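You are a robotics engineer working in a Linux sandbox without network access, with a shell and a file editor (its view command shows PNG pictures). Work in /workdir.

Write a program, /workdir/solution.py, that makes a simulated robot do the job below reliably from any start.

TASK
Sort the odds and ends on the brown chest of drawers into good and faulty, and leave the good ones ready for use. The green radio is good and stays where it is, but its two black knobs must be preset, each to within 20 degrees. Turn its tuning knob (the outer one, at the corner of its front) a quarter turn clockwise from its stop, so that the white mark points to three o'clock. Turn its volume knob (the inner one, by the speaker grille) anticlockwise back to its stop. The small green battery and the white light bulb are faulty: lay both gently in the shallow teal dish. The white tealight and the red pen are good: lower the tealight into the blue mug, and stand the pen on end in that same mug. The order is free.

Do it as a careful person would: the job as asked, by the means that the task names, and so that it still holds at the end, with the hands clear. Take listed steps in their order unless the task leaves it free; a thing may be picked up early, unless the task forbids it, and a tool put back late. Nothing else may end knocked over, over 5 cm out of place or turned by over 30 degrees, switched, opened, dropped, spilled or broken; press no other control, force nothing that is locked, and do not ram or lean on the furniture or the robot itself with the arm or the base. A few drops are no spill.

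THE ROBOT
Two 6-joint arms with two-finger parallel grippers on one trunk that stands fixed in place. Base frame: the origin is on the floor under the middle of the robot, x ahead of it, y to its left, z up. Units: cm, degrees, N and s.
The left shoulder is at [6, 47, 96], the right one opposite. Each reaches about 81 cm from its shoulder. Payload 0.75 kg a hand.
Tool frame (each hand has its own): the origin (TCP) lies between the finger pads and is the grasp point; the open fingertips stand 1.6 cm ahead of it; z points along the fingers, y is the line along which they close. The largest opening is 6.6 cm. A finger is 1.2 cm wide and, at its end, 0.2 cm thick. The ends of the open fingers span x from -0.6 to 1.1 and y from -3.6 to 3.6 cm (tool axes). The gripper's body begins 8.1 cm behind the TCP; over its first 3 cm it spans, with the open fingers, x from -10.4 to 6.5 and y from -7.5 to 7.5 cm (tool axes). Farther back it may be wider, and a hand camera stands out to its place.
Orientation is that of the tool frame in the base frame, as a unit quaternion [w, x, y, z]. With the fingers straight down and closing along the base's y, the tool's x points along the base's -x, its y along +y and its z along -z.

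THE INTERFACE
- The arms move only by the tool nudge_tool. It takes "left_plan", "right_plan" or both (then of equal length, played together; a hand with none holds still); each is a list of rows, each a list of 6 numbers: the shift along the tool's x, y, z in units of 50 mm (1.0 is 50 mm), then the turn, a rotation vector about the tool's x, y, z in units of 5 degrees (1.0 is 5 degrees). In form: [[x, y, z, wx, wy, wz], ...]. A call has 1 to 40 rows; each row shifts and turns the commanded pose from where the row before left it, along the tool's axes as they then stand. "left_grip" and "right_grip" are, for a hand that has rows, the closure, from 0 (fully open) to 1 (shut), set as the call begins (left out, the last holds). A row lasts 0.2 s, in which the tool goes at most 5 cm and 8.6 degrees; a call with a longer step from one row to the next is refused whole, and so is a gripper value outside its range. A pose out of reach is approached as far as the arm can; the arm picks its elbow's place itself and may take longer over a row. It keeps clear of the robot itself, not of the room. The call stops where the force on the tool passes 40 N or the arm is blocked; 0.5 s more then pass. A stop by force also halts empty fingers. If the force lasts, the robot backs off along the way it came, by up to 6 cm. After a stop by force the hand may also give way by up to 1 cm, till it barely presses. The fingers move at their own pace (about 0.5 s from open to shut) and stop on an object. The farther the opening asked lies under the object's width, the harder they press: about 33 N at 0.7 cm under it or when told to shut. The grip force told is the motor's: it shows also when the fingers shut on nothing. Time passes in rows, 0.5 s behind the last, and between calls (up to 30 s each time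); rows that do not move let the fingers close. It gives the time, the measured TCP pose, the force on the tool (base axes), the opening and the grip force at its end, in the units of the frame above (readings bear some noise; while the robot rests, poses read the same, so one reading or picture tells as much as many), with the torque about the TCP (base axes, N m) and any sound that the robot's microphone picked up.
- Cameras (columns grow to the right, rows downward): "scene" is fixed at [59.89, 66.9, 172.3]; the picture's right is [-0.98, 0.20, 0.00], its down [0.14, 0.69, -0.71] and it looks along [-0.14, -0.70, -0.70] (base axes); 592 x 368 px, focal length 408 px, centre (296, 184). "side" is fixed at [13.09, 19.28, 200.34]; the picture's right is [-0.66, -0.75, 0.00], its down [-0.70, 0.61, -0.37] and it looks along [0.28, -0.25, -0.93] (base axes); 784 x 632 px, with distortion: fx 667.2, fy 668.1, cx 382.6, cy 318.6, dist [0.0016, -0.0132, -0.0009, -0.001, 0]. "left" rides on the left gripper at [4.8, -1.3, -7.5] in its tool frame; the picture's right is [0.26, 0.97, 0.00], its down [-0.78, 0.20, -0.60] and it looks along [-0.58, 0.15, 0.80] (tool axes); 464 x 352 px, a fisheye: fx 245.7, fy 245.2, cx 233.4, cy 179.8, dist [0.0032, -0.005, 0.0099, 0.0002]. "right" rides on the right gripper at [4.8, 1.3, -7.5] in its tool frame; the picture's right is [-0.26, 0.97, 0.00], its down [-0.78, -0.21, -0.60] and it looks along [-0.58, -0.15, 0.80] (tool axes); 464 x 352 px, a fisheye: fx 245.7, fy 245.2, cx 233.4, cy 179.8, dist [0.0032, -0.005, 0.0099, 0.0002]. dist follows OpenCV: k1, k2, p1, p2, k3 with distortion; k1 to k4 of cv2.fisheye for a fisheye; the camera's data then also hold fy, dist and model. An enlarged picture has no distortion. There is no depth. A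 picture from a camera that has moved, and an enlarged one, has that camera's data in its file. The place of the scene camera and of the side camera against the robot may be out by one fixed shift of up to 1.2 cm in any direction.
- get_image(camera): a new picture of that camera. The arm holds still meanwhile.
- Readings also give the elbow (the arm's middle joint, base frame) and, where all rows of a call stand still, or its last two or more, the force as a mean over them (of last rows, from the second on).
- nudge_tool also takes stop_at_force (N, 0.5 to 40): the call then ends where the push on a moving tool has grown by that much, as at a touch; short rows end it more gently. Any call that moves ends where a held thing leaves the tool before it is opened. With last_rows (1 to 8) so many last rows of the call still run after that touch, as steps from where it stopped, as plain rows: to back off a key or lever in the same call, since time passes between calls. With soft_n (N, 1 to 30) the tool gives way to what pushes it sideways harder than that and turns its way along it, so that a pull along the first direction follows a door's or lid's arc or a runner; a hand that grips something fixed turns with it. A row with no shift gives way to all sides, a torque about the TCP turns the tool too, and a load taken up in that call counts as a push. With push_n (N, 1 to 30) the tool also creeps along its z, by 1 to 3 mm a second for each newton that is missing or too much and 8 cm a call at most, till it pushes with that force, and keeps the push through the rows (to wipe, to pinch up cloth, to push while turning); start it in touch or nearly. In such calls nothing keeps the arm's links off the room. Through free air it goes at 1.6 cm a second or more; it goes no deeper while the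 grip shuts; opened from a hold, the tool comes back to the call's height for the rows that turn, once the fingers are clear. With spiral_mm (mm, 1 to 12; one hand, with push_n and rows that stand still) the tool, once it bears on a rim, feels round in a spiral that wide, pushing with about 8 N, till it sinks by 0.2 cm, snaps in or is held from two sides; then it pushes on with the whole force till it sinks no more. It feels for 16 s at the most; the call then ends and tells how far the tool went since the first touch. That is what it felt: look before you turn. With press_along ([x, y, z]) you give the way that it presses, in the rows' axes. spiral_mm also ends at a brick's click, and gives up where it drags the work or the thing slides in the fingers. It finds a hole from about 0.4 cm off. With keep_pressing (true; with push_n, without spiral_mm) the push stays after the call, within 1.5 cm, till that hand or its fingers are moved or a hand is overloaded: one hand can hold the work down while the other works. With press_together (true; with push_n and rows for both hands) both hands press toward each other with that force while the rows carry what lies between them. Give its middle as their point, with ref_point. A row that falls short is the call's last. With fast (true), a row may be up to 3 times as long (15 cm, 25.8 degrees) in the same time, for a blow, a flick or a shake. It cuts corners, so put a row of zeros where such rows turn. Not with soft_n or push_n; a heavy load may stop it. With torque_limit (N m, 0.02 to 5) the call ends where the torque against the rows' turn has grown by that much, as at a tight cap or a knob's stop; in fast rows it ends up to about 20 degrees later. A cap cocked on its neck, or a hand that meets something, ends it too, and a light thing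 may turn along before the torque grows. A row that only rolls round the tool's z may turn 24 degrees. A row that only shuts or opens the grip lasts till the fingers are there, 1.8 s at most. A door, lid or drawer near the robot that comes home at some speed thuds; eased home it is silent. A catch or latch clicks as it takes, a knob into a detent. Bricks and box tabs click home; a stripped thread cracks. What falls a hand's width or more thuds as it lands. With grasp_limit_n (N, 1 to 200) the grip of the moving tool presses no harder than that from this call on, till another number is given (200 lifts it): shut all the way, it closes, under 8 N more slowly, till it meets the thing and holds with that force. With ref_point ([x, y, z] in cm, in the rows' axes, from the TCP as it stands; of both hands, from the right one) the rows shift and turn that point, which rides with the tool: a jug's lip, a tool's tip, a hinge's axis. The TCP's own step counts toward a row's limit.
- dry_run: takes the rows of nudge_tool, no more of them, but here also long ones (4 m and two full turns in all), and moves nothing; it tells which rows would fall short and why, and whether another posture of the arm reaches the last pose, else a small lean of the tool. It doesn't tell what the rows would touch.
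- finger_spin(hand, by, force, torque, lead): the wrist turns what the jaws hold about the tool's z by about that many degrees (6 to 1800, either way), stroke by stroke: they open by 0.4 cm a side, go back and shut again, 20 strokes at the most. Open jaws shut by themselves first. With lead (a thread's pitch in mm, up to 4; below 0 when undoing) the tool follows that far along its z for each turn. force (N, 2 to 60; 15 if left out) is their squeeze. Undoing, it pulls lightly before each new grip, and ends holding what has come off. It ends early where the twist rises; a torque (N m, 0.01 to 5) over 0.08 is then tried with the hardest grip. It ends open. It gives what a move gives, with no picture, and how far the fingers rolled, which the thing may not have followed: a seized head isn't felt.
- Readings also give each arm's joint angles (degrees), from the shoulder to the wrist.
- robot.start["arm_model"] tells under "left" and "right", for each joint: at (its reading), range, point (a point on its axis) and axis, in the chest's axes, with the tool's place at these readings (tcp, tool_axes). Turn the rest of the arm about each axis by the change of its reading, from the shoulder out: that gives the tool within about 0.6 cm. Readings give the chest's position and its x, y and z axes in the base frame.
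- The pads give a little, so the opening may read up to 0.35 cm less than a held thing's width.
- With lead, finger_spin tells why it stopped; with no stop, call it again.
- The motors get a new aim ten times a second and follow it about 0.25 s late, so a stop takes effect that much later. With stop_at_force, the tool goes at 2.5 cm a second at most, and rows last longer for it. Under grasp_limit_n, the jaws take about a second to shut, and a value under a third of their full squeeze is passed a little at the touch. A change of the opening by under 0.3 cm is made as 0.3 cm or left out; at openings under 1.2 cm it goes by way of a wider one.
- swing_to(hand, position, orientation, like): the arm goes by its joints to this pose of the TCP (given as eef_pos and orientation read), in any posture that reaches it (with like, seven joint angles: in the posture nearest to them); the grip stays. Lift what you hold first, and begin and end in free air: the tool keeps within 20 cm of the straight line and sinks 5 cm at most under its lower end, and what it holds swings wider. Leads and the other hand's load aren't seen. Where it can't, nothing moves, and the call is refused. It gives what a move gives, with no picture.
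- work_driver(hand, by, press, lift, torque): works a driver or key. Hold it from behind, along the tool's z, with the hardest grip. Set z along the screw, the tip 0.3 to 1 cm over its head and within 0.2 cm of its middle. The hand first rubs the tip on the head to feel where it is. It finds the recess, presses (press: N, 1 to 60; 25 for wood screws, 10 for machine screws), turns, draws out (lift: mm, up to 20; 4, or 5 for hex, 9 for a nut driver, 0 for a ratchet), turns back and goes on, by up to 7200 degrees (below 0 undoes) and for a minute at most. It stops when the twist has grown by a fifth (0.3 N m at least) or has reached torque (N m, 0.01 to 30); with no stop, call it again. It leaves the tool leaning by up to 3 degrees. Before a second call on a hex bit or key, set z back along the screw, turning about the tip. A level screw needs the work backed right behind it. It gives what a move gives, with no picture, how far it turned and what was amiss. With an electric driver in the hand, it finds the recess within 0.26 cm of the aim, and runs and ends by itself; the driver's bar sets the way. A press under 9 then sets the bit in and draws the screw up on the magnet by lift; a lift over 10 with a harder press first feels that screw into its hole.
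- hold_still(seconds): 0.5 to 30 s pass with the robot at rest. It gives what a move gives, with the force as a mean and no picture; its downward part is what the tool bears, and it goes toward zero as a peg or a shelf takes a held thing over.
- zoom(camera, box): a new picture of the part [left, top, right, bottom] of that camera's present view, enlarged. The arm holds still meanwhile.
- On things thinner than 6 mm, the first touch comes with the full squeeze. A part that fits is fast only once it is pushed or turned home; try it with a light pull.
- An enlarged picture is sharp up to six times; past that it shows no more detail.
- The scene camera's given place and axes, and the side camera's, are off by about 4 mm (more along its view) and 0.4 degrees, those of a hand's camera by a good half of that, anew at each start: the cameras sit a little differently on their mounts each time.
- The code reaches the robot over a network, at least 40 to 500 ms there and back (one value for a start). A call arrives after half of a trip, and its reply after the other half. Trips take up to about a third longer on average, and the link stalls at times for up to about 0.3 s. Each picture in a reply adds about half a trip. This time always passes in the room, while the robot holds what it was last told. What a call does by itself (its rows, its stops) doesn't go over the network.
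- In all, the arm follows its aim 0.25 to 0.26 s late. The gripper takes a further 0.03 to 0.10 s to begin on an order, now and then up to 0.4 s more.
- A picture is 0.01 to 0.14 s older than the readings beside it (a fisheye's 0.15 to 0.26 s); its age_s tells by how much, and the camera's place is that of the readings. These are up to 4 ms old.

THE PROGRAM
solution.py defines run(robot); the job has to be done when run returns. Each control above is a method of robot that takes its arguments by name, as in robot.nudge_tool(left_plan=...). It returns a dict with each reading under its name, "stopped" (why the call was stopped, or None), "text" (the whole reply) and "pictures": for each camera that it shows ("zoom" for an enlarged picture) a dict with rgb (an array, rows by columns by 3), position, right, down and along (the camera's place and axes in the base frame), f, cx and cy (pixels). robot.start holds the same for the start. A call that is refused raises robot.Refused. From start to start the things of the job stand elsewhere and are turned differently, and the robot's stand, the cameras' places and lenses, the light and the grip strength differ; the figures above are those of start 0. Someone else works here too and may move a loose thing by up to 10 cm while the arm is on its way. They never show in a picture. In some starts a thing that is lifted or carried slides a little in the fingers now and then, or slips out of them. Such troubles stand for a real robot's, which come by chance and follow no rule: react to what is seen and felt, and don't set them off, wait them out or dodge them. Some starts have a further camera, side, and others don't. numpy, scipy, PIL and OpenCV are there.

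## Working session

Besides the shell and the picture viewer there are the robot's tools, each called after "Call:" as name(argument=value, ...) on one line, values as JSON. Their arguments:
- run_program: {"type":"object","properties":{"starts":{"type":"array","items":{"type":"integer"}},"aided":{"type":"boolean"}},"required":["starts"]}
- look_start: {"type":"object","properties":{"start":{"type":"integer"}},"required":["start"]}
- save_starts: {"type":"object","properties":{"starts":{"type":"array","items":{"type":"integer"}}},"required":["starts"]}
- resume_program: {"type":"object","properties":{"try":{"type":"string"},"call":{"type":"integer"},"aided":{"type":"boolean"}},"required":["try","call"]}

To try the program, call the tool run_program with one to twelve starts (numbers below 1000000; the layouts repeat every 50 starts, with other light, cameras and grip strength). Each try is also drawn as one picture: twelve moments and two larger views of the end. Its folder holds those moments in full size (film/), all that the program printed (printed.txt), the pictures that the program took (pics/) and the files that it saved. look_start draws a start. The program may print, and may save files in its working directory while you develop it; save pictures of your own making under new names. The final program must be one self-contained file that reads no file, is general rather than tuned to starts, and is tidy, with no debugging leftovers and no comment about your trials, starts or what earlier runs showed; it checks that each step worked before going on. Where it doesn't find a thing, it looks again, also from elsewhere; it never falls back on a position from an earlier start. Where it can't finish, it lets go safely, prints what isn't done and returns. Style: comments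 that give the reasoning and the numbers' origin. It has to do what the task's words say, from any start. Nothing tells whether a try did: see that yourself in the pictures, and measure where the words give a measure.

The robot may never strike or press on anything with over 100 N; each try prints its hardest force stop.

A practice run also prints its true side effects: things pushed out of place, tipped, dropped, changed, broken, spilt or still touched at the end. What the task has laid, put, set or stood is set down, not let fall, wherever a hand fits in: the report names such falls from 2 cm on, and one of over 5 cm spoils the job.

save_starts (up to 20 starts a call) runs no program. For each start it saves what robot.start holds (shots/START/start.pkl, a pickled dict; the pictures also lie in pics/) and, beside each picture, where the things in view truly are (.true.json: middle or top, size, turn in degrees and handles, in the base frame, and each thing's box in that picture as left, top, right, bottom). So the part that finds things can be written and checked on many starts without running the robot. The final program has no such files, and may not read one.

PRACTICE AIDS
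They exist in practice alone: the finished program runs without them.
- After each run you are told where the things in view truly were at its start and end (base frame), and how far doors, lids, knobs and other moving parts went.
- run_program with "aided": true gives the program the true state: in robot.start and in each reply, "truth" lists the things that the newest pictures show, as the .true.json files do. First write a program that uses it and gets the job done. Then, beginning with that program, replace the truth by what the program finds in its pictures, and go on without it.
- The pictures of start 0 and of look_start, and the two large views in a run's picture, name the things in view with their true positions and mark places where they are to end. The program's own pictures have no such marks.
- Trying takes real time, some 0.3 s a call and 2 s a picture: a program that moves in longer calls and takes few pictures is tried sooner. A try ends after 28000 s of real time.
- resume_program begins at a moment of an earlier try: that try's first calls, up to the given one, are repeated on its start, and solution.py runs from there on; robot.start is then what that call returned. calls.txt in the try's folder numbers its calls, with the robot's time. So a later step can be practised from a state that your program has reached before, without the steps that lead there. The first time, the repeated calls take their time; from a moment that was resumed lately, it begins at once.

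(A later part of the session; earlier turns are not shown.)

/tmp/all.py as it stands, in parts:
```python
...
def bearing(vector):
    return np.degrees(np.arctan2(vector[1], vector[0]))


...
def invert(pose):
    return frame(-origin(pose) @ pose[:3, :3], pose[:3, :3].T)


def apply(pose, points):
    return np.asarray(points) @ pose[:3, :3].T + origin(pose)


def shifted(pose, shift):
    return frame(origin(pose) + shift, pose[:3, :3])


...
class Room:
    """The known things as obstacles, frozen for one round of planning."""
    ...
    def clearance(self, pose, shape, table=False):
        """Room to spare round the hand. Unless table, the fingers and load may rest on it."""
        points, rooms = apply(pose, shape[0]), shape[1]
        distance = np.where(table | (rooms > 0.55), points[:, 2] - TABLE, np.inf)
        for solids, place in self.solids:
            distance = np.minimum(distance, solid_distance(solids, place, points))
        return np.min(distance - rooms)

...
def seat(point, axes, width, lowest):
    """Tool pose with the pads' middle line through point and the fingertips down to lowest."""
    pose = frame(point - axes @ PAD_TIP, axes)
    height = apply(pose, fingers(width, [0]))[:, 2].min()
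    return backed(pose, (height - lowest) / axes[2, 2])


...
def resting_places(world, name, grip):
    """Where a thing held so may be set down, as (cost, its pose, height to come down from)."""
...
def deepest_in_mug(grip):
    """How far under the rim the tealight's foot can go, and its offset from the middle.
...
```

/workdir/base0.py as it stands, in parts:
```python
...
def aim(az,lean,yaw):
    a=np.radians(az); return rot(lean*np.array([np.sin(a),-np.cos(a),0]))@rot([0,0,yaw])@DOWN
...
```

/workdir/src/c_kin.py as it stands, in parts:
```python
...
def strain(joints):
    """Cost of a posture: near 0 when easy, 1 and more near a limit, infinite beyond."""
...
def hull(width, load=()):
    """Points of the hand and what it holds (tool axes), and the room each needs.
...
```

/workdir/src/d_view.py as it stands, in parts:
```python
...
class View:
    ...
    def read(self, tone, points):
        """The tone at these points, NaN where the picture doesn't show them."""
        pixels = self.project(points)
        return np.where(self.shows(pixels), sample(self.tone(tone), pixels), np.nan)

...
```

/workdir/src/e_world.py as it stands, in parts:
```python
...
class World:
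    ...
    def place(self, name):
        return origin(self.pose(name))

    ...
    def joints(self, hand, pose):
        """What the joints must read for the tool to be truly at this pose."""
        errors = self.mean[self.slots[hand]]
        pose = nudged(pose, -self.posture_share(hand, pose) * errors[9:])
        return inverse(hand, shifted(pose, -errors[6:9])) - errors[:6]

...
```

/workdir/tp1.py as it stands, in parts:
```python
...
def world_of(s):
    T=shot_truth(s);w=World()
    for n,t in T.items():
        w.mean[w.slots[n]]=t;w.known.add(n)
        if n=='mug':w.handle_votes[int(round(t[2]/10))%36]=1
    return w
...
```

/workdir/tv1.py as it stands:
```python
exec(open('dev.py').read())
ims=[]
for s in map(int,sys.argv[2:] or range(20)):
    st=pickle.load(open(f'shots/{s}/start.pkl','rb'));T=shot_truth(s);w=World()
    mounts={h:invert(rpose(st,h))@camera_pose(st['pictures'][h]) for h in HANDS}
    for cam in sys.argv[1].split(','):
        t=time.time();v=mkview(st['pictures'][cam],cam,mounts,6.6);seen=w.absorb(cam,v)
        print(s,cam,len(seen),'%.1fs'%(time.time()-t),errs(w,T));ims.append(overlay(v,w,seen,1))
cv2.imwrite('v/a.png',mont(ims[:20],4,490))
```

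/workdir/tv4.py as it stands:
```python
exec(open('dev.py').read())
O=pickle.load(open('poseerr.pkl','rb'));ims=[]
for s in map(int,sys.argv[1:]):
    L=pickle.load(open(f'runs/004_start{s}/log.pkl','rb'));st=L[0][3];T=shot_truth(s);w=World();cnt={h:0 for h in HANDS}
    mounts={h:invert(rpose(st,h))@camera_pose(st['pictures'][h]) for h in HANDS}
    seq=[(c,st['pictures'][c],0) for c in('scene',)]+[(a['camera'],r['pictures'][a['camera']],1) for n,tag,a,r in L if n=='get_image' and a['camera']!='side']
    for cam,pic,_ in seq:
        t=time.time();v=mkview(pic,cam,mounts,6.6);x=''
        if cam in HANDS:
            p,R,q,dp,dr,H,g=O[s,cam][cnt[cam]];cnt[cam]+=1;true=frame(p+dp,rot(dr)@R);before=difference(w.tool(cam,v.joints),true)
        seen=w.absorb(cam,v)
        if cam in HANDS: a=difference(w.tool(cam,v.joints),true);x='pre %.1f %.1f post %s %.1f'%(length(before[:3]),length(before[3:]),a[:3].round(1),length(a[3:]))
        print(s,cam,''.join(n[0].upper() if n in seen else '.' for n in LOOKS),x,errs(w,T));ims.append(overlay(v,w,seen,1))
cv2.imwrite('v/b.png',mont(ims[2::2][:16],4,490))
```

```bash
cd /workdir && python3 tv1.py scene; python3 tv4.py 1 4 7 | cut -c1-260
```

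```text
0 scene 7 0.4s radi -0.4 0.6 -0 | dish -0.3 0.7 | mug -0.2 0.6 2 | coas --- | bulb -0.1 0.6 -1 | teal -0.1 0.6 | pen -0.3 0.2 -3 | batt -0.3 0.5 -0
1 scene 7 0.4s radi 0.4 0.2 -0 | dish 0.2 -0.0 | mug 0.6 0.4 -4 | coas --- | bulb 0.2 0.2 3 | teal 0.4 0.3 | pen 0.2 0.0 -3 | batt 0.1 0.1 1
2 scene 6 0.5s radi --- | dish 0.2 0.2 | mug --- | coas 0.6 1.0 | bulb 0.2 0.5 -0 | teal 0.5 0.7 | pen 0.5 0.5 -1 | batt 0.4 0.6 -0
3 scene 7 0.5s radi -0.9 0.5 -0 | dish -1.3 0.7 | mug -0.9 0.3 3 | coas --- | bulb -1.0 0.8 1 | teal -0.9 0.6 | pen -0.8 0.1 -1 | batt -1.0 0.4 -1
4 scene 8 0.5s radi 0.3 -1.1 1 | dish 0.0 -1.1 | mug -0.5 -0.5 -4 | coas -0.5 -0.9 | bulb -0.0 -1.5 4 | teal -0.1 -1.0 | pen -0.4 -0.7 1 | batt -1.1 -1.7 2
5 scene 6 0.5s radi --- | dish 0.7 -0.5 | mug 0.2 -0.2 2 | coas --- | bulb 0.9 -0.7 -0 | teal 0.5 -0.4 | pen 0.4 -0.4 0 | batt 1.2 -1.0 -0
6 scene 8 0.4s radi -0.6 0.3 -0 | dish -0.6 -0.1 | mug -0.4 0.4 -3 | coas -0.4 0.2 | bulb -0.5 0.0 0 | teal -0.5 0.3 | pen -0.3 0.4 -0 | batt -0.0 -0.4 -2
7 scene 6 0.4s radi --- | dish -1.0 -0.5 | mug -1.6 -1.2 -116 | coas --- | bulb -0.7 -0.6 3 | teal -1.1 -0.8 | pen -1.3 -0.6 -3 | batt -0.4 -0.5 -0
8 scene 8 0.4s radi -1.0 0.6 0 | dish -1.2 0.6 | mug -1.3 0.7 6 | coas -1.2 0.4 | bulb -1.1 0.4 1 | teal -1.1 0.5 | pen -1.2 0.3 -2 | batt -1.3 0.5 -1
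9 scene 7 0.4s radi --- | dish 0.3 -0.6 | mug 0.3 -0.4 -7 | coas 0.4 -0.4 | bulb 0.3 -0.6 1 | teal 0.4 -0.3 | pen 0.5 -0.7 -2 | batt 0.2 -2.1 -1
10 scene 8 0.3s radi -0.7 0.4 -0 | dish -1.1 0.3 | mug -0.6 0.5 6 | coas -0.6 0.4 | bulb -1.1 0.4 1 | teal -0.8 0.5 | pen -0.5 0.4 -1 | batt -0.8 0.3 -1
11 scene 6 0.5s radi --- | dish 0.5 0.5 | mug -0.1 0.8 0 | coas --- | bulb 0.4 0.3 4 | teal 0.3 0.6 | pen 0.4 0.3 0 | batt 0.1 0.3 3
12 scene 7 0.4s radi -0.6 -0.2 0 | dish -0.6 -0.3 | mug -0.8 -0.0 0 | coas -0.8 -0.5 | bulb --- | teal -0.6 -0.4 | pen -0.7 -0.7 -0 | batt -1.1 -0.8 -0
13 scene 7 0.4s radi -1.0 -0.0 -0 | dish -1.1 -0.0 | mug -1.3 0.1 -5 | coas --- | bulb -1.0 0.0 2 | teal -1.2 0.2 | pen -1.1 0.0 -0 | batt -1.0 0.6 1
14 scene 7 0.4s radi --- | dish -0.1 -0.0 | mug 0.0 0.3 -2 | coas 0.2 0.2 | bulb -0.3 1.1 171 | teal 0.1 0.3 | pen -0.1 0.2 -0 | batt -0.2 -1.3 -3
15 scene 7 0.4s radi -0.6 -0.1 0 | dish -1.1 -0.8 | mug -0.9 -0.0 1 | coas -0.9 -0.4 | bulb --- | teal -0.8 -0.3 | pen -0.9 -0.8 -2 | batt -0.9 -0.5 -1
16 scene 5 0.4s radi --- | dish 0.0 0.9 | mug 0.1 0.8 -1 | coas --- | bulb --- | teal 0.3 0.8 | pen -0.1 0.4 -1 | batt 1.1 0.3 -2
17 scene 7 0.4s radi -0.3 -0.6 0 | dish -0.8 -0.8 | mug -0.7 -0.6 -3 | coas -0.5 -0.8 | bulb -0.6 -0.7 2 | teal -0.6 -0.6 | pen -0.4 -0.6 -0 | batt ---
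18 scene 6 0.4s radi --- | dish 0.1 -0.3 | mug 0.1 0.3 2 | coas --- | bulb 0.1 -0.2 1 | teal 0.2 0.2 | pen 0.2 -0.3 -1 | batt -0.2 -0.5 -1
19 scene 8 0.4s radi 1.2 0.6 -0 | dish 1.3 0.8 | mug 1.3 0.5 4 | coas 1.3 0.2 | bulb 1.5 0.7 3 | teal 1.5 0.5 | pen 1.5 0.5 -1 | batt 1.4 0.1 0
1 scene RDM.BTPB  radi 0.4 0.2 -0 | dish 0.2 -0.0 | mug 0.6 0.4 -4 | coas --- | bulb 0.2 0.2 3 | teal 0.4 0.3 | pen 0.2 0.0 -3 | batt 0.1 0.1 1
1 scene RDM.BTPB  radi 0.5 0.4 -0 | dish 0.2 0.2 | mug 0.6 0.5 -4 | coas --- | bulb 0.3 0.4 3 | teal 0.5 0.5 | pen 0.3 0.2 -3 | batt 0.2 0.3 1
1 scene RDM.BTPB  radi 0.5 0.5 -0 | dish 0.2 0.4 | mug 0.7 0.6 -4 | coas --- | bulb 0.4 0.5 3 | teal 0.5 0.6 | pen 0.4 0.2 -3 | batt 0.2 0.4 1
1 left ..M...PB pre 1.0 2.4 post [0.3 0.3 0.9] 0.9 radi 0.3 0.1 -0 | dish 0.1 -0.0 | mug 0.5 0.2 -4 | coas --- | bulb 0.2 0.1 3 | teal 0.4 0.2 | pen 0.2 -0.1 -2 | batt 0.1 -0.1 1
1 left RDM...P. pre 0.5 1.5 post [0.6 0.  0.1] 0.7 radi 0.4 0.2 -0 | dish 0.1 0.0 | mug 0.6 0.3 -4 | coas --- | bulb 0.3 0.2 3 | teal 0.4 0.3 | pen 0.3 -0.0 -2 | batt 0.1 -0.0 1
1 left RDM...P. pre 0.9 1.3 post [ 0.3 -0.   0.6] 0.8 radi 0.4 0.3 -0 | dish 0.1 0.1 | mug 0.5 0.3 -4 | coas --- | bulb 0.3 0.3 3 | teal 0.4 0.4 | pen 0.3 0.1 -2 | batt 0.1 0.1 1
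1 left R.MC.... pre 0.9 0.9 post [ 0.4  0.7 -0.2] 0.6 radi 0.3 0.3 -1 | dish 0.1 0.1 | mug 0.5 0.4 -4 | coas 0.6 0.4 | bulb 0.2 0.3 3 | teal 0.4 0.4 | pen 0.3 0.1 -2 | batt 0.1 0.1 1
1 left RD..BTPB pre 0.3 0.5 post [ 0.2  0.1 -0. ] 0.2 radi 0.3 0.2 -0 | dish 0.0 -0.0 | mug 0.4 0.3 -4 | coas 0.5 0.3 | bulb 0.1 0.2 3 | teal 0.3 0.2 | pen 0.2 0.0 -2 | batt 0.1 0.0 1
1 left RDM..... pre 0.7 0.9 post [0.4 0.  0.2] 0.6 radi 0.2 0.2 -0 | dish 0.0 0.0 | mug 0.3 0.3 -4 | coas 0.4 0.3 | bulb 0.1 0.2 3 | teal 0.2 0.3 | pen 0.2 0.0 -2 | batt -0.0 0.0 1
1 left R.MC.... pre 0.9 1.6 post [0.6 0.5 0. ] 1.4 radi 0.2 0.2 -1 | dish -0.0 -0.0 | mug 0.3 0.3 -4 | coas 0.4 0.3 | bulb 0.0 0.1 3 | teal 0.2 0.2 | pen 0.1 -0.0 -2 | batt -0.1 -0.0 1
1 left RD..BT.B pre 0.2 0.9 post [0.  0.1 0.1] 0.5 radi 0.1 0.1 -0 | dish -0.1 -0.0 | mug 0.2 0.2 -4 | coas 0.3 0.3 | bulb -0.0 0.1 3 | teal 0.1 0.2 | pen 0.1 -0.1 -2 | batt -0.1 -0.1 1
1 left RDM..TPB pre 0.1 1.5 post [-0.2 -0.  -0. ] 1.0 radi 0.1 0.1 -1 | dish -0.1 -0.0 | mug 0.2 0.2 -4 | coas 0.3 0.3 | bulb -0.0 0.1 3 | teal 0.1 0.2 | pen 0.1 -0.0 -2 | batt -0.1 -0.1 1
1 left R.MC.TP. pre 0.3 1.6 post [0.1 0.  0.4] 1.3 radi 0.2 0.1 -1 | dish -0.0 -0.0 | mug 0.2 0.2 -4 | coas 0.3 0.3 | bulb 0.0 0.1 3 | teal 0.1 0.2 | pen 0.1 -0.0 -2 | batt -0.0 -0.1 1
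1 left RDM...P. pre 1.2 2.0 post [ 0.8 -0.5  0.4] 2.4 radi 0.2 0.1 -1 | dish 0.0 0.0 | mug 0.3 0.2 -4 | coas 0.4 0.3 | bulb 0.1 0.1 3 | teal 0.2 0.2 | pen 0.2 -0.0 -2 | batt 0.0 -0.1 1
1 left RD...... pre 0.6 2.1 post [-0.1 -0.4  0.2] 1.1 radi 0.2 0.1 -1 | dish 0.1 -0.1 | mug 0.3 0.1 -4 | coas 0.4 0.2 | bulb 0.1 0.0 3 | teal 0.2 0.1 | pen 0.2 -0.1 -2 | batt 0.0 -0.1 1
1 left RD...... pre 0.2 0.2 post [-0.1  0.1  0. ] 0.5 radi 0.2 0.1 -0 | dish 0.1 -0.1 | mug 0.3 0.1 -4 | coas 0.4 0.2 | bulb 0.1 0.0 3 | teal 0.2 0.1 | pen 0.2 -0.1 -2 | batt 0.1 -0.1 1
1 left R....... pre 0.6 1.4 post [ 0.1 -0.5  0.2] 1.4 radi 0.2 0.1 -0 | dish 0.1 -0.1 | mug 0.3 0.1 -4 | coas 0.4 0.3 | bulb 0.1 0.1 3 | teal 0.2 0.1 | pen 0.2 -0.1 -2 | batt 0.0 -0.1 1
1 right .D...... pre 0.6 2.9 post [0.  0.  0.4] 0.7 radi 0.2 0.0 -0 | dish 0.1 -0.1 | mug 0.3 0.1 -4 | coas 0.4 0.2 | bulb 0.1 0.0 3 | teal 0.2 0.1 | pen 0.2 -0.1 -2 | batt 0.0 -0.2 1
1 right RD...... pre 0.9 2.0 post [-0.2  0.1  0.6] 0.8 radi 0.3 0.1 -0 | dish 0.2 -0.0 | mug 0.4 0.1 -4 | coas 0.5 0.3 | bulb 0.2 0.1 3 | teal 0.3 0.2 | pen 0.3 -0.1 -2 | batt 0.2 -0.1 1
1 right R.M..TPB pre 0.4 1.1 post [0.3 0.5 0.1] 0.5 radi 0.4 0.1 -0 | dish 0.3 0.0 | mug 0.4 0.2 -4 | coas 0.5 0.3 | bulb 0.3 0.1 3 | teal 0.4 0.2 | pen 0.3 -0.0 -1 | batt 0.6 0.6 0
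1 right RDM..TPB pre 0.3 1.5 post [-0.1  0.   0.3] 1.0 radi 0.4 0.1 -0 | dish 0.3 0.0 | mug 0.5 0.1 -4 | coas 0.5 0.3 | bulb 0.3 0.1 3 | teal 0.4 0.1 | pen 0.3 -0.1 -1 | batt 0.6 0.5 0
1 right .D..BTP. pre 0.5 0.9 post [0.1 0.3 0.2] 0.8 radi 0.5 0.1 -0 | dish 0.4 0.0 | mug 0.5 0.2 -4 | coas 0.5 0.3 | bulb 0.3 0.2 2 | teal 0.5 0.2 | pen 0.4 -0.0 -1 | batt 0.6 0.5 0
1 right RD...... pre 1.0 1.4 post [0.5 0.5 0.7] 1.4 radi 0.5 0.1 -0 | dish 0.4 0.1 | mug 0.5 0.2 -4 | coas 0.5 0.3 | bulb 0.3 0.2 2 | teal 0.4 0.2 | pen 0.3 -0.0 -1 | batt 0.6 0.5 0
1 right RD...... pre 0.5 0.8 post [0.2 0.3 0.3] 0.7 radi 0.4 0.1 -0 | dish 0.4 0.1 | mug 0.5 0.2 -4 | coas 0.5 0.3 | bulb 0.3 0.2 2 | teal 0.4 0.2 | pen 0.3 -0.0 -1 | batt 0.6 0.5 0
1 right .D..BTP. pre 0.3 0.7 post [0.3 0.3 0.1] 0.3 radi 0.4 0.1 -0 | dish 0.4 0.1 | mug 0.5 0.2 -4 | coas 0.5 0.3 | bulb 0.3 0.2 2 | teal 0.4 0.2 | pen 0.3 -0.0 -1 | batt 0.6 0.5 0
1 right .D..B..B pre 0.3 1.6 post [ 0.2 -0.1  0. ] 1.2 radi 0.5 0.1 -0 | dish 0.4 0.1 | mug 0.5 0.2 -4 | coas 0.5 0.3 | bulb 0.4 0.2 2 | teal 0.5 0.2 | pen 0.4 -0.0 -1 | batt 0.7 0.5 1
1 right .D..B... pre 0.5 1.8 post [0.1 0.5 0. ] 1.7 radi 0.5 0.1 -0 | dish 0.4 0.0 | mug 0.5 0.2 -4 | coas 0.5 0.3 | bulb 0.4 0.2 1 | teal 0.5 0.2 | pen 0.4 -0.0 -1 | batt 0.7 0.5 1
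1 right .D..B..B pre 0.5 0.8 post [0.3 0.1 0.2] 0.7 radi 0.5 0.1 -0 | dish 0.5 0.1 | mug 0.5 0.2 -4 | coas 0.6 0.3 | bulb 0.4 0.2 1 | teal 0.5 0.2 | pen 0.4 -0.0 -1 | batt 0.7 0.5 1
1 right RD...... pre 0.3 1.1 post [0.3 0.1 0.1] 0.8 radi 0.5 0.1 -0 | dish 0.4 0.1 | mug 0.5 0.2 -4 | coas 0.5 0.3 | bulb 0.4 0.2 1 | teal 0.5 0.2 | pen 0.3 -0.0 -1 | batt 0.6 0.4 1
1 right RD...... pre 0.6 1.8 post [ 0.3  0.4 -0.2] 1.4 radi 0.4 0.1 -0 | dish 0.4 0.1 | mug 0.5 0.2 -4 | coas 0.5 0.3 | bulb 0.3 0.2 1 | teal 0.4 0.2 | pen 0.3 -0.0 -1 | batt 0.6 0.4 1
1 right RD...... pre 0.2 0.6 post [ 0.2 -0.1  0.1] 0.5 radi 0.4 0.1 -0 | dish 0.4 0.0 | mug 0.5 0.1 -4 | coas 0.5 0.3 | bulb 0.3 0.2 1 | teal 0.4 0.1 | pen 0.3 -0.0 -1 | batt 0.6 0.4 1
4 scene RDMCBTPB  radi 0.3 -1.1 1 | dish 0.0 -1.1 | mug -0.5 -0.5 -4 | coas -0.5 -0.9 | bulb -0.0 -1.5 4 | teal -0.1 -1.0 | pen -0.4 -0.7 1 | batt -1.1 -1.7 2
4 scene RDMCBTPB  radi 0.3 -1.1 1 | dish -0.1 -1.0 | mug -0.5 -0.5 -4 | coas -0.6 -0.9 | bulb -0.1 -1.4 4 | teal -0.2 -1.0 | pen -0.5 -0.7 1 | batt -1.1 -1.6 2
4 scene RDMCBTPB  radi 0.2 -1.0 1 | dish -0.1 -0.9 | mug -0.6 -0.5 -4 | coas -0.6 -0.8 | bulb -0.2 -1.3 4 | teal -0.3 -0.9 | pen -0.6 -0.7 1 | batt -1.2 -1.5 2
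4 left R.MC..P. pre 0.4 1.2 post [-0.1  0.  -0.3] 1.5 radi 0.5 -0.5 1 | dish 0.3 -0.4 | mug -0.2 -0.1 -4 | coas -0.2 -0.6 | bulb 0.3 -0.9 4 | teal 0.2 -0.5 | pen -0.1 -0.4 1 | batt -0.8 -1.1 2
4 left RDM.BTPB pre 0.4 1.4 post [-0.1 -0.1  0.2] 0.6 radi 0.5 -0.1 1 | dish 0.4 -0.1 | mug -0.1 0.1 -4 | coas -0.1 -0.3 | bulb 0.4 -0.5 5 | teal 0.3 -0.2 | pen -0.0 -0.1 1 | batt -0.0 -0.6 -2
4 left ..MC.TP. pre 0.5 1.3 post [ 0.4  0.1 -0.2] 0.8 radi 0.6 -0.1 1 | dish 0.5 -0.1 | mug 0.0 0.1 -4 | coas 0.0 -0.2 | bulb 0.5 -0.5 5 | teal 0.4 -0.2 | pen 0.1 -0.0 1 | batt 0.1 -0.5 -2
4 left R...BTP. pre 0.3 0.7 post [ 0.  -0.1  0.3] 0.9 radi 0.5 0.0 1 | dish 0.5 -0.0 | mug 0.0 0.2 -4 | coas -0.0 -0.1 | bulb 0.5 -0.3 5 | teal 0.4 -0.1 | pen 0.1 0.0 1 | batt 0.1 -0.4 -2
4 left .DM.BTPB pre 0.2 1.1 post [ 0.2 -0.  -0.1] 0.9 radi 0.5 0.0 1 | dish 0.4 -0.0 | mug -0.0 0.2 -4 | coas -0.0 -0.1 | bulb 0.5 -0.3 5 | teal 0.4 -0.1 | pen 0.0 0.1 1 | batt -0.0 -0.4 -3
4 left ..MC.TPB pre 0.5 1.4 post [-0.2 -0.1 -0.4] 1.1 radi 0.5 0.0 1 | dish 0.4 -0.0 | mug -0.1 0.2 -4 | coas -0.1 -0.0 | bulb 0.4 -0.4 5 | teal 14.6 -0.9 | pen 0.0 0.1 1 | batt -0.1 -0.5 -3
4 left ...C..P. pre 0.3 1.3 post [-0.  -0.3 -0.1] 1.1 radi 0.5 0.0 1 | dish 0.4 -0.0 | mug -0.1 0.2 -4 | coas -0.1 -0.0 | bulb 0.4 -0.4 5 | teal 14.6 -0.9 | pen 0.0 0.1 1 | batt -0.0 -0.5 -3
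4 left ..MC.TP. pre 0.4 0.7 post [ 0.1  0.1 -0.3] 0.7 radi 0.5 0.0 1 | dish 0.4 -0.1 | mug -0.1 0.1 6 | coas -0.1 -0.1 | bulb 0.4 -0.4 5 | teal 0.4 -0.4 | pen 0.0 0.1 1 | batt -0.0 -0.5 -3
4 left R.MCBTP. pre 0.2 0.8 post [ 0. -0. -0.] 0.8 radi 0.4 0.0 1 | dish 0.4 -0.1 | mug -0.0 0.1 6 | coas -0.0 -0.1 | bulb 0.5 -0.4 5 | teal 0.4 -0.2 | pen 0.1 0.0 1 | batt -0.0 -0.5 -3
4 left R.M..TP. pre 0.3 0.7 post [ 0.2  0.3 -0. ] 0.8 radi 0.4 0.0 0 | dish 0.4 -0.0 | mug -0.0 0.1 6 | coas -0.0 -0.1 | bulb 0.5 -0.4 5 | teal 0.5 -0.2 | pen 0.1 0.1 1 | batt 0.0 -0.5 -3
4 left ......P. pre 0.4 1.4 post [ 0.1 -0.2  0.3] 1.4 radi 0.4 0.0 0 | dish 0.4 -0.0 | mug -0.0 0.1 6 | coas -0.0 -0.1 | bulb 0.5 -0.4 5 | teal 0.5 -0.2 | pen 0.1 0.1 1 | batt 0.0 -0.5 -3
4 left RDMC..PB pre 0.3 0.7 post [ 0.1 -0.1 -0.1] 0.4 radi 0.4 -0.1 0 | dish 0.5 -0.2 | mug 0.0 0.0 6 | coas 0.1 -0.1 | bulb 0.5 -0.5 5 | teal 0.5 -0.3 | pen 0.1 -0.0 1 | batt 0.0 -0.5 -2
4 left RDMC..PB pre 0.4 0.4 post [ 0.1  0.1 -0.2] 0.5 radi 0.4 -0.1 0 | dish 0.6 -0.3 | mug 0.1 -0.0 6 | coas 0.1 -0.1 | bulb 0.6 -0.5 5 | teal 0.5 -0.3 | pen 0.2 -0.0 1 | batt 0.2 -0.4 5
4 left R.....P. pre 0.5 0.6 post [ 0.3 -0.1  0.2] 0.6 radi 0.5 -0.1 0 | dish 0.6 -0.3 | mug 0.1 -0.0 6 | coas 0.1 -0.1 | bulb 0.6 -0.5 5 | teal 0.6 -0.3 | pen 0.2 -0.1 1 | batt 0.2 -0.4 5
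4 right RD..BTP. pre 0.3 2.0 post [ 0.5 -0.1  0.1] 0.5 radi 0.4 0.1 0 | dish 0.6 -0.0 | mug 0.1 0.2 6 | coas 0.1 0.1 | bulb 0.5 -0.2 4 | teal 0.5 -0.0 | pen 0.2 0.4 -4 | batt 0.2 -0.2 5
4 right RD.C.TPB pre 0.9 1.1 post [ 0.6 -0.1  0.2] 0.9 radi 0.5 0.1 0 | dish 0.6 0.0 | mug 0.1 0.2 6 | coas 0.1 0.1 | bulb 0.6 -0.1 3 | teal 0.5 -0.0 | pen 0.4 0.3 -2 | batt 0.2 -0.2 1
4 right RD.CBTP. pre 0.5 0.8 post [ 0.4 -0.3 -0. ] 0.2 radi 0.4 0.1 0 | dish 0.6 0.0 | mug 0.1 0.2 6 | coas 0.1 0.1 | bulb 0.6 -0.1 3 | teal 0.5 -0.0 | pen 0.4 0.3 -1 | batt 0.2 -0.2 1
4 right R..CBTPB pre 0.8 0.4 post [ 0.5 -0.4  0.1] 0.2 radi 0.4 0.1 0 | dish 0.6 -0.1 | mug 0.1 0.1 6 | coas 0.1 0.1 | bulb 0.5 -0.2 2 | teal 0.4 -0.1 | pen 0.3 0.3 -1 | batt 0.1 -0.3 1
4 right .D..BT.. pre 0.9 1.0 post [0.6 0.4 0.1] 1.1 radi 0.4 0.1 0 | dish 0.6 -0.1 | mug 0.1 0.2 6 | coas 0.1 0.1 | bulb 0.5 -0.2 2 | teal 0.5 -0.1 | pen 0.3 0.3 -1 | batt 0.1 -0.3 1
4 right .D..BT.. pre 0.3 1.1 post [ 0.3  0.  -0.1] 0.5 radi 0.4 0.1 0 | dish 0.6 -0.0 | mug 0.1 0.2 6 | coas 0.1 0.1 | bulb 0.5 -0.1 2 | teal 0.5 -0.1 | pen 0.3 0.3 -1 | batt 0.1 -0.3 1
4 right R..CBTPB pre 0.7 0.6 post [0.5 0.1 0.2] 0.5 radi 0.4 0.1 0 | dish 0.6 -0.0 | mug 0.1 0.2 6 | coas 0.1 0.2 | bulb 0.5 -0.1 2 | teal 0.5 -0.0 | pen 0.3 0.3 -1 | batt 0.1 -0.3 1
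4 right RD..BT.B pre 0.5 0.8 post [ 0.4 -0.2 -0.1] 0.4 radi 0.4 0.1 0 | dish 0.6 -0.0 | mug 0.1 0.2 6 | coas 0.1 0.2 | bulb 0.5 -0.1 2 | teal 0.4 -0.0 | pen 0.3 0.3 -1 | batt 0.1 -0.3 1
4 right RD..BTPB pre 0.9 0.9 post [ 0.8 -0.2  0.1] 0.8 radi 0.4 0.1 0 | dish 0.6 -0.0 | mug 0.1 0.2 6 | coas 0.1 0.2 | bulb 0.6 -0.1 2 | teal 0.5 0.0 | pen 0.4 0.3 -1 | batt 0.1 -0.3 1
4 right .D..BT.. pre 0.6 0.6 post [ 0.6 -0.1  0.1] 0.4 radi 0.4 0.1 0 | dish 0.6 -0.0 | mug 0.1 0.2 6 | coas 0.1 0.2 | bulb 0.5 -0.1 2 | teal 0.4 0.0 | pen 0.3 0.3 -1 | batt 0.0 -0.3 1
4 right .D.C.TPB pre 0.4 1.0 post [ 0.5 -0.1 -0.1] 0.6 radi 0.4 0.1 0 | dish 0.5 -0.0 | mug 0.1 0.2 6 | coas 0.1 0.2 | bulb 0.5 -0.1 2 | teal 0.4 -0.0 | pen 0.3 0.4 -1 | batt 0.0 -0.3 1
4 right RD..BTPB pre 0.8 0.5 post [0.5 0.2 0.2] 0.4 radi 0.4 0.1 0 | dish 0.5 0.0 | mug 0.1 0.2 6 | coas 0.1 0.2 | bulb 0.5 -0.1 2 | teal 0.4 0.1 | pen 0.3 0.4 -1 | batt 0.0 -0.3 1
4 right RDM..TPB pre 0.6 0.9 post [ 0.4 -0.3 -0.1] 0.9 radi 0.4 0.2 0 | dish 0.6 0.0 | mug 0.2 0.2 -4 | coas 0.1 0.2 | bulb 0.5 -0.1 2 | teal 0.5 0.1 | pen 0.3 0.4 -1 | batt 0.0 -0.2 1
4 right RD.....B pre 0.7 0.7 post [0.5 0.1 0.3] 0.8 radi 0.4 0.2 0 | dish 0.6 0.0 | mug 0.2 0.2 -4 | coas 0.2 0.2 | bulb 0.5 -0.1 2 | teal 0.5 0.1 | pen 0.3 0.4 -1 | batt 0.0 -0.2 1
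7 scene .DM.BTPB  radi --- | dish -1.0 -0.5 | mug -1.6 -1.2 -116 | coas --- | bulb -0.7 -0.6 3 | teal -1.1 -0.8 | pen -1.3 -0.6 -3 | batt -0.4 -0.5 -0
7 scene .DM.BTPB  radi --- | dish -1.0 -0.6 | mug -1.6 -1.4 -116 | coas --- | bulb -0.7 -0.6 3 | teal -1.1 -1.0 | pen -1.3 -0.8 -4 | batt -0.3 -0.6 -0
7 scene .DMC.TPB  radi --- | dish -1.0 -0.6 | mug -1.6 -1.3 -116 | coas -1.5 -1.3 | bulb -0.7 -0.6 3 | teal -1.1 -0.9 | pen -1.3 -0.7 -4 | batt -0.3 -0.6 0
7 left RDMC.TP. pre 0.6 3.5 post [-0.  -0.2 -0. ] 0.3 radi -0.4 0.1 -0 | dish -0.1 -0.1 | mug -0.5 -0.7 4 | coas -0.4 -0.3 | bulb 0.1 -0.1 3 | teal -0.2 -0.2 | pen -0.2 -0.1 -2 | batt 0.5 0.0 -0
7 left R.M..... pre 1.0 1.4 post [-1.   0.   0.2] 1.8 radi -0.6 0.4 -0 | dish -0.2 0.2 | mug -0.7 0.1 4 | coas -0.6 0.3 | bulb -0.0 0.1 3 | teal -0.4 0.1 | pen -0.4 0.3 -2 | batt 0.3 0.3 -0
7 left RDMC.TP. pre 0.6 2.2 post [-0.4  0.1  0.2] 0.9 radi -0.6 0.3 -0 | dish -0.2 0.1 | mug -0.6 0.1 4 | coas -0.6 0.3 | bulb -0.0 0.1 3 | teal -0.4 0.1 | pen -0.4 0.3 -1 | batt 0.3 0.3 -0
7 left RDM..TP. pre 0.8 1.5 post [-0.2  0.3  0.2] 0.3 radi -0.4 0.3 -0 | dish -0.1 0.1 | mug -0.5 0.1 4 | coas -0.5 0.2 | bulb 0.0 0.1 3 | teal -0.3 0.2 | pen -0.3 0.3 -1 | batt 0.4 0.3 -0
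7 left RDMC.TP. pre 0.6 2.1 post [-0.   0.5  0.2] 1.1 radi -0.4 0.3 -0 | dish -0.1 0.1 | mug -0.5 0.1 4 | coas -0.4 0.2 | bulb 0.1 0.1 3 | teal -0.2 0.2 | pen -0.3 0.3 -0 | batt 0.4 0.3 -0
7 left R.MC.... pre 1.0 2.4 post [-1.  0. -0.] 2.5 radi -0.4 0.3 -0 | dish -0.1 0.1 | mug -0.4 0.1 4 | coas -0.4 0.2 | bulb 0.1 0.1 3 | teal -0.2 0.1 | pen -0.2 0.3 -0 | batt 0.5 0.3 -0
7 left RD.C.TP. pre 0.5 0.7 post [-0.2  0.1  0.3] 0.3 radi -0.3 0.2 -0 | dish -0.0 0.1 | mug -0.4 0.1 4 | coas -0.3 0.2 | bulb 0.1 0.1 3 | teal -0.2 0.1 | pen -0.2 0.2 -0 | batt 0.5 0.2 -0
7 left RD.C.TP. pre 1.0 1.5 post [-0.   0.7  0.3] 1.3 radi -0.1 0.2 -0 | dish 0.0 0.1 | mug -0.2 0.1 4 | coas -0.2 0.2 | bulb 0.2 0.1 3 | teal -0.1 0.1 | pen -0.0 0.2 -0 | batt 0.6 0.2 -0
7 left ..MC.TP. pre 1.2 2.4 post [-1.1  0.4  0. ] 2.6 radi -0.2 0.2 -0 | dish -0.0 0.1 | mug -0.3 0.2 4 | coas -0.2 0.2 | bulb 0.1 0.1 3 | teal -0.1 0.1 | pen -0.1 0.3 -0 | batt 0.5 0.2 -0
7 left ..MC..P. pre 1.0 2.7 post [-0.9  0.4  0.1] 2.7 radi -0.2 0.2 -0 | dish -0.0 0.0 | mug -0.3 0.2 4 | coas -0.2 0.2 | bulb 0.1 0.1 3 | teal -0.1 0.1 | pen -0.1 0.2 -0 | batt 0.5 0.2 -0
7 left RD..BTPB pre 0.3 1.1 post [-0.1  0.2  0.1] 0.2 radi -0.2 0.2 -0 | dish 0.0 0.1 | mug -0.3 0.2 4 | coas -0.2 0.2 | bulb 0.1 0.1 3 | teal -0.1 0.2 | pen -0.1 0.3 -0 | batt 0.6 0.3 -0
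7 left RDM..... pre 0.4 0.8 post [-0.   0.2  0.2] 0.5 radi -0.2 0.2 -0 | dish 0.0 0.0 | mug -0.2 0.2 4 | coas -0.2 0.2 | bulb 0.1 0.0 3 | teal -0.1 0.1 | pen -0.1 0.2 -0 | batt 0.6 0.2 -0
7 left R.M...P. pre 0.4 0.7 post [-0.4  0.   0.3] 0.8 radi -0.1 0.2 -0 | dish 0.1 0.0 | mug -0.2 0.2 4 | coas -0.1 0.2 | bulb 0.2 0.0 3 | teal -0.0 0.1 | pen -0.0 0.2 -0 | batt 0.6 0.2 -0
7 left RDM..... pre 0.4 1.4 post [-0.   0.1  0.3] 1.0 radi -0.1 0.2 -0 | dish 0.1 0.0 | mug -0.2 0.2 4 | coas -0.1 0.2 | bulb 0.2 0.1 3 | teal -0.0 0.1 | pen -0.0 0.3 -0 | batt 0.6 0.2 -0
7 right RDMC.TP. pre 0.7 6.7 post [ 0.2 -0.1  0.1] 0.3 radi 0.1 -0.1 -0 | dish 0.3 -0.2 | mug 0.1 -0.0 4 | coas 0.1 -0.0 | bulb 0.4 -0.1 3 | teal 0.2 -0.1 | pen 0.2 0.0 -0 | batt 0.8 0.0 -0
7 right .D..BTPB pre 1.0 1.8 post [ 0.3 -0.6 -0. ] 0.6 radi 0.1 -0.2 -0 | dish 0.3 -0.3 | mug 0.0 -0.2 4 | coas 0.1 -0.1 | bulb 0.4 -0.3 2 | teal 0.2 -0.2 | pen 0.2 -0.1 -0 | batt 0.8 -0.2 -0
7 right RD.....B pre 0.4 2.9 post [-0.3 -0.5 -0.3] 1.9 radi 0.1 -0.2 -0 | dish 0.3 -0.3 | mug 0.0 -0.1 4 | coas 0.1 -0.1 | bulb 0.4 -0.4 2 | teal 0.2 -0.2 | pen 0.2 -0.1 -0 | batt 0.8 -0.2 0
7 right .D..B..B pre 1.0 0.8 post [ 0.  -0.6 -0.1] 0.9 radi 0.0 -0.2 -0 | dish 0.2 -0.3 | mug -0.0 -0.2 4 | coas 0.0 -0.2 | bulb 0.3 -0.4 2 | teal 0.1 -0.2 | pen 0.1 -0.1 -0 | batt 0.7 -0.2 -0
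7 right RDMC.TP. pre 0.4 1.4 post [ 0.2 -0.3  0. ] 0.6 radi 0.1 -0.2 -0 | dish 0.2 -0.3 | mug -0.0 -0.2 4 | coas 0.0 -0.2 | bulb 0.3 -0.4 2 | teal 0.2 -0.3 | pen 0.1 -0.1 -0 | batt 0.7 -0.2 -0
7 right RD...... pre 1.0 2.2 post [-0.2 -0.7 -0.1] 0.8 radi 0.1 -0.3 -0 | dish 0.2 -0.4 | mug -0.0 -0.3 4 | coas -0.0 -0.2 | bulb 0.3 -0.4 2 | teal 0.1 -0.3 | pen 0.1 -0.2 -0 | batt 0.7 -0.3 -0
7 right RD.C.TP. pre 0.6 1.2 post [ 0.3 -0.4  0.1] 0.5 radi 0.1 -0.3 -0 | dish 0.2 -0.4 | mug -0.0 -0.3 4 | coas 0.0 -0.2 | bulb 0.3 -0.4 2 | teal 0.2 -0.3 | pen 0.1 -0.2 -0 | batt 0.7 -0.3 -0
7 right .D.....B pre 1.4 2.1 post [ 0.2 -1.   0.1] 2.4 radi -0.0 -0.3 -0 | dish 0.1 -0.4 | mug -0.1 -0.3 4 | coas -0.1 -0.2 | bulb 0.1 -0.5 2 | teal 0.0 -0.3 | pen 0.0 -0.2 -0 | batt 0.5 -0.3 -0
7 right .D..B... pre 0.6 2.5 post [-0.1 -0.8  0.2] 1.3 radi -0.0 -0.3 -0 | dish 0.1 -0.4 | mug -0.1 -0.3 4 | coas -0.1 -0.2 | bulb 0.1 -0.5 2 | teal 0.0 -0.3 | pen -0.0 -0.2 -0 | batt 0.5 -0.3 -0
7 right RDMC.TPB pre 0.9 1.3 post [-0.2 -0.7  0.1] 0.3 radi -0.0 -0.4 -0 | dish 0.1 -0.5 | mug -0.1 -0.3 4 | coas -0.1 -0.2 | bulb 0.1 -0.5 2 | teal 0.0 -0.3 | pen -0.0 -0.2 -0 | batt 0.5 -0.3 -0
7 right RDM....B pre 1.3 1.2 post [ 0.3 -0.6  0.8] 1.6 radi -0.1 -0.4 -0 | dish 0.0 -0.5 | mug -0.2 -0.3 4 | coas -0.1 -0.3 | bulb -0.0 -0.5 2 | teal -0.0 -0.4 | pen -0.1 -0.3 -1 | batt 0.4 -0.4 -0
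7 right RDM..... pre 1.0 0.8 post [ 0.4 -0.2  0.6] 1.4 radi -0.1 -0.4 -0 | dish 0.0 -0.5 | mug -0.1 -0.3 4 | coas -0.1 -0.2 | bulb 0.0 -0.5 2 | teal -0.0 -0.4 | pen -0.1 -0.2 -0 | batt 0.4 -0.4 -0
7 right RD.....B pre 1.0 1.7 post [ 0.3 -0.7  0.4] 1.2 radi -0.0 -0.4 -0 | dish 0.0 -0.5 | mug -0.1 -0.3 4 | coas -0.1 -0.2 | bulb 0.0 -0.5 2 | teal -0.0 -0.3 | pen -0.0 -0.2 -0 | batt 0.5 -0.3 -0
7 right RD...... pre 0.8 1.1 post [-0.1 -0.5  0.3] 1.0 radi -0.0 -0.4 -0 | dish 0.1 -0.4 | mug -0.1 -0.3 4 | coas -0.1 -0.2 | bulb 0.0 -0.4 2 | teal 0.0 -0.3 | pen -0.0 -0.2 -0 | batt 0.5 -0.3 -0
```

View /workdir/start0/pics/000_scene.png

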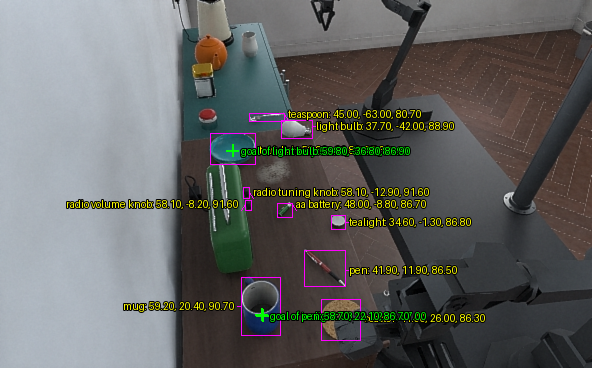

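```bash
cd /workdir && cat e3.py; cat runs/006_start4/printed.txt | tail -20; cat runs/005_start4/debug.txt | tail -50; ls runs/005_start4 runs/005_start4/pics
```

```text
def main(x):
    rng=np.random.default_rng(int(abs(x.at('left')[0])*100))
    x.pic('scene')
    for h,sg in(('left',1),('right',-1)):
        x.go(h,[28,sg*47,114],DOWN,'park')
    x.pic('side');x.pic('scene')
    for h,sg in(('left',1),('right',-1)):
        k=Kin(h);n=0
        while n<14:
            p=np.array([rng.uniform(32,46),sg*rng.uniform(-5,36),rng.uniform(102,109)])
            az=np.degrees(np.arctan2(p[1]-47*sg,p[0]-6))
            R=aim(az+rng.uniform(-30,30),rng.uniform(0,25),az+rng.uniform(-50,50))
            if n>10: R=aim(rng.uniform(-10,10),rng.uniform(45,60),rng.uniform(-20,20));p[2]=104;p[1]=sg*rng.uniform(0,12)
            q=k.ik(p,R)
            if q is None or q[2]<42 or q[4]>118: continue
            n+=1
            x.go(h,p,R,'big'); x.pic(h)
            q=q+rng.choice([-1,1],6)*[1,3.5,3,2,2,2]
            x.go(h,*k.fk(q),'small')
            if n%5==0: x.call('hold_still',seconds=4);x.show(h,'held')
        x.go(h,[28,sg*47,114],DOWN,'park')
1  at [ 28.3  -47.01 113.83] err [ 0.3  -0.01 -0.17] [0.6 0.3 0.1] F [11.1, 0.3, 8.8] w 6.61 0.1 t 3.0
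2 over at [ 36.51  -5.2  102.77] err [-0.09 -0.1   0.97] [-0.5 -0.4  0.1] F [1.4, -5.3, 6.8] w 6.61 0.2 t 5.7
3 low at [39.42 -9.92 92.07] err [-0.18  0.18  0.27] [-0.1 -0.2 -0.1] F [-18.0, 28.3, -5.0] w 6.61 0.1 t 7.1
6 low at [ 39.57 -10.16  91.58] err [-0.03 -0.06  0.78] [-0.6 -0.4 -0.1] F [1.0, -1.9, 5.1] w 6.61 0.1 t 8.4
9 at at [39.37 -9.79 87.94] err [ 0.04 -0.17  0.06] [-0.1 -0.  -0.1] F [12.4, -22.7, 8.4] w 6.58 0.0 t 9.8
10 fix at [39.36 -9.77 87.95] err [ 0.08 -0.31  0.13] [-0.4 -0.3 -0.1] F [15.6, -24.9, 8.1] w 6.58 0.1 t 10.7
11 fix at [39.35 -9.74 87.95] err [ 0.1  -0.43  0.21] [-0.8 -0.3  0.1] F [16.4, -29.0, 6.8] w 6.61 0.1 t 11.5
13 grip at [38.84 -9.86 87.9 ] err [-0.41 -0.55  0.16] [-0.6  0.3 -0. ] F [5.2, -13.2, 4.4] w 3.67 19.1 t 13.5
15 lift at [36.75 -6.22 99.32] err [ 0.15 -0.12 -2.48] [ 1.9  1.2 -0.2] F [-0.9, 1.6, -9.2] w 3.67 19.1 t 15.3
17 near mug at [ 48.28  25.75 101.96] err [ 0.28 -0.25 -1.04] [-0.1  1.  -0. ] F [17.2, -9.5, 1.9] w 3.67 19.0 t 18.6
runs/005_start4:
calls.txt
debug.txt
film
film.png
log.pkl
pics
printed.txt
solution.py

runs/005_start4/pics:
000_left.json
000_left.png
000_right.json
000_right.png
000_scene.json
000_scene.png
000_side.json
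000_side.png
005_side.json
005_side.png
006_left.json
006_left.png
008_side.json
008_side.png
009_left.json
009_left.png
014_left.json
014_left.png
016_left.json
016_left.png
018_left.json
018_left.png
021_side.json
021_side.png
022_left.json
022_left.png
```

```bash
cd /workdir && cat > tp2.py <<'E'
exec(open('tp1.py').read().split("if __name__")[0])
for s in (2,18):
    w=world_of(s);print(s,w.place('mug'),bearing(w.pose('mug')[:,0]),w.place('tealight'),w.place('radio'))
    room=Room(w,['tealight'])
    for lean in(-30,-20,-10,0,10,20,30):
        g=invert(seat(UP*1.0,aim(0,lean,0),2*TEALIGHT_R,.3))
        shape=hull(GRIPS['tealight'].widths[1]+.3,apply(g,SKINS['tealight']))
        best=[]
        for c,pose,drop in resting_places(w,'tealight',g):
            t=pose@invert(g);qs=[w.joints('left',shifted(t,h*UP)) for h in(0,3,drop)]
            best.append((-min(q[2] for q in qs),max(strain(q) for q in qs),room.clearance(shifted(t,3*UP),shape),room.clearance(shifted(t,drop*UP),shape),drop,qs[2].round()))
        print(lean,deepest_in_mug(g),sorted(best,key=lambda b:b[0])[0])
E
python3 tp2.py
```

```text
2 [63.5 31.4 86. ] -40.00000000000002 [40.2 15.2 86. ] [58.9  7.  86. ]
-30 (np.float64(1.9644609690826533), array([-0.8,  0. , -0. ])) (np.float64(-66.5247486587596), inf, np.float64(1.2230214090975169), np.float64(1.8794051036554207), np.float64(3.7644609690826534), array([-15.,  29.,  67.,   0.,  54., 180.]))
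-20 (np.float64(2.272069611212527), array([-0.55,  0.  , -0.  ])) (np.float64(-50.3092199396132), inf, np.float64(1.1985704311772436), np.float64(1.9967600038649067), np.float64(4.072069611212527), array([-15.,  37.,  50.,   0.,  73., 180.]))
-10 (np.float64(2.5197579161210815), array([-0.28,  0.  , -0.  ])) (np.float64(-18.141493005198058), inf, np.float64(1.1874222164523052), np.float64(2.1461921260336885), np.float64(4.319757916121081), array([-15.,  53.,  18.,   0.,  99., 180.]))
0 (np.float64(2.7), array([ 0.,  0., -0.])) (np.float64(-11.23), inf, np.float64(-0.24999999999999856), np.float64(-0.24999999999999856), np.float64(4.5), array([-15.,  58.,  11.,   0., 111., -15.]))
10 (np.float64(2.770203105444937), array([ 0.28,  0.  , -0.  ])) (np.float64(-11.23), inf, np.float64(1.0482381995372243), np.float64(1.3735070369245235), np.float64(4.5702031054449375), array([-16.,  57.,  11.,   3., 102., -15.]))
20 (np.float64(2.478221480301937), array([ 0.55,  0.  , -0.  ])) (np.float64(-47.36927022897123), np.float64(0.14891429314091773), np.float64(1.0952637104111638), np.float64(1.996760003864913), np.float64(4.278221480301937), array([-15.,  38.,  47.,   0.,  74.,  -0.]))
30 (np.float64(2.2150635094610966), array([ 0.8,  0. , -0. ])) (np.float64(-64.49806692732983), np.float64(0.0), np.float64(1.0376158659919683), np.float64(1.8794051036554278), np.float64(4.015063509461097), array([-15.,  30.,  64.,   0.,  56.,  -0.]))
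18 [65.  20.1 86. ] -130.0 [44.5 11.1 86. ] [58.9 -3.  86. ]
-30 (np.float64(1.9644609690826533), array([-0.8,  0. , -0. ])) (np.float64(-40.48228682021589), inf, np.float64(1.2230214090975096), np.float64(1.879405103655416), np.float64(3.7644609690826534), array([ -24.,   44.,   40.,   -4.,   66., -173.]))
-20 (np.float64(2.272069611212527), array([-0.55,  0.  , -0.  ])) (np.float64(-11.23), inf, np.float64(-1.0753203244671123), np.float64(-1.0753203244671123), np.float64(4.072069611212527), array([-22.,  62.,  11.,  -9., 125., -26.]))
-10 (np.float64(2.5197579161210815), array([-0.28,  0.  , -0.  ])) (np.float64(-11.23), inf, np.float64(-0.6), np.float64(-0.6), np.float64(4.319757916121081), array([-23.,  60.,  11.,  -4., 118., -25.]))
0 (np.float64(2.7), array([ 0.,  0., -0.])) (np.float64(-11.23), inf, np.float64(-0.6), np.float64(-0.6), np.float64(4.5), array([-24.,  59.,  11.,   0., 110., -24.]))
10 (np.float64(2.770203105444937), array([ 0.28,  0.  , -0.  ])) (np.float64(-11.23), inf, np.float64(-0.12649296307547642), np.float64(-0.12649296307547642), np.float64(4.5702031054449375), array([-26.,  58.,  11.,   4., 101., -24.]))
20 (np.float64(2.478221480301937), array([ 0.55,  0.  , -0.  ])) (np.float64(-11.23), inf, np.float64(1.09526371041117), np.float64(1.8057757966560941), np.float64(4.278221480301937), array([-27.,  58.,  11.,   9.,  93., -25.]))
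30 (np.float64(2.2150635094610966), array([ 0.8,  0. , -0. ])) (np.float64(-36.62175273094961), np.float64(1.6422950629726099), np.float64(1.0376158659919703), np.float64(1.879405103655429), np.float64(4.015063509461097), array([-24.,  46.,  37.,  -3.,  68.,   7.]))
```

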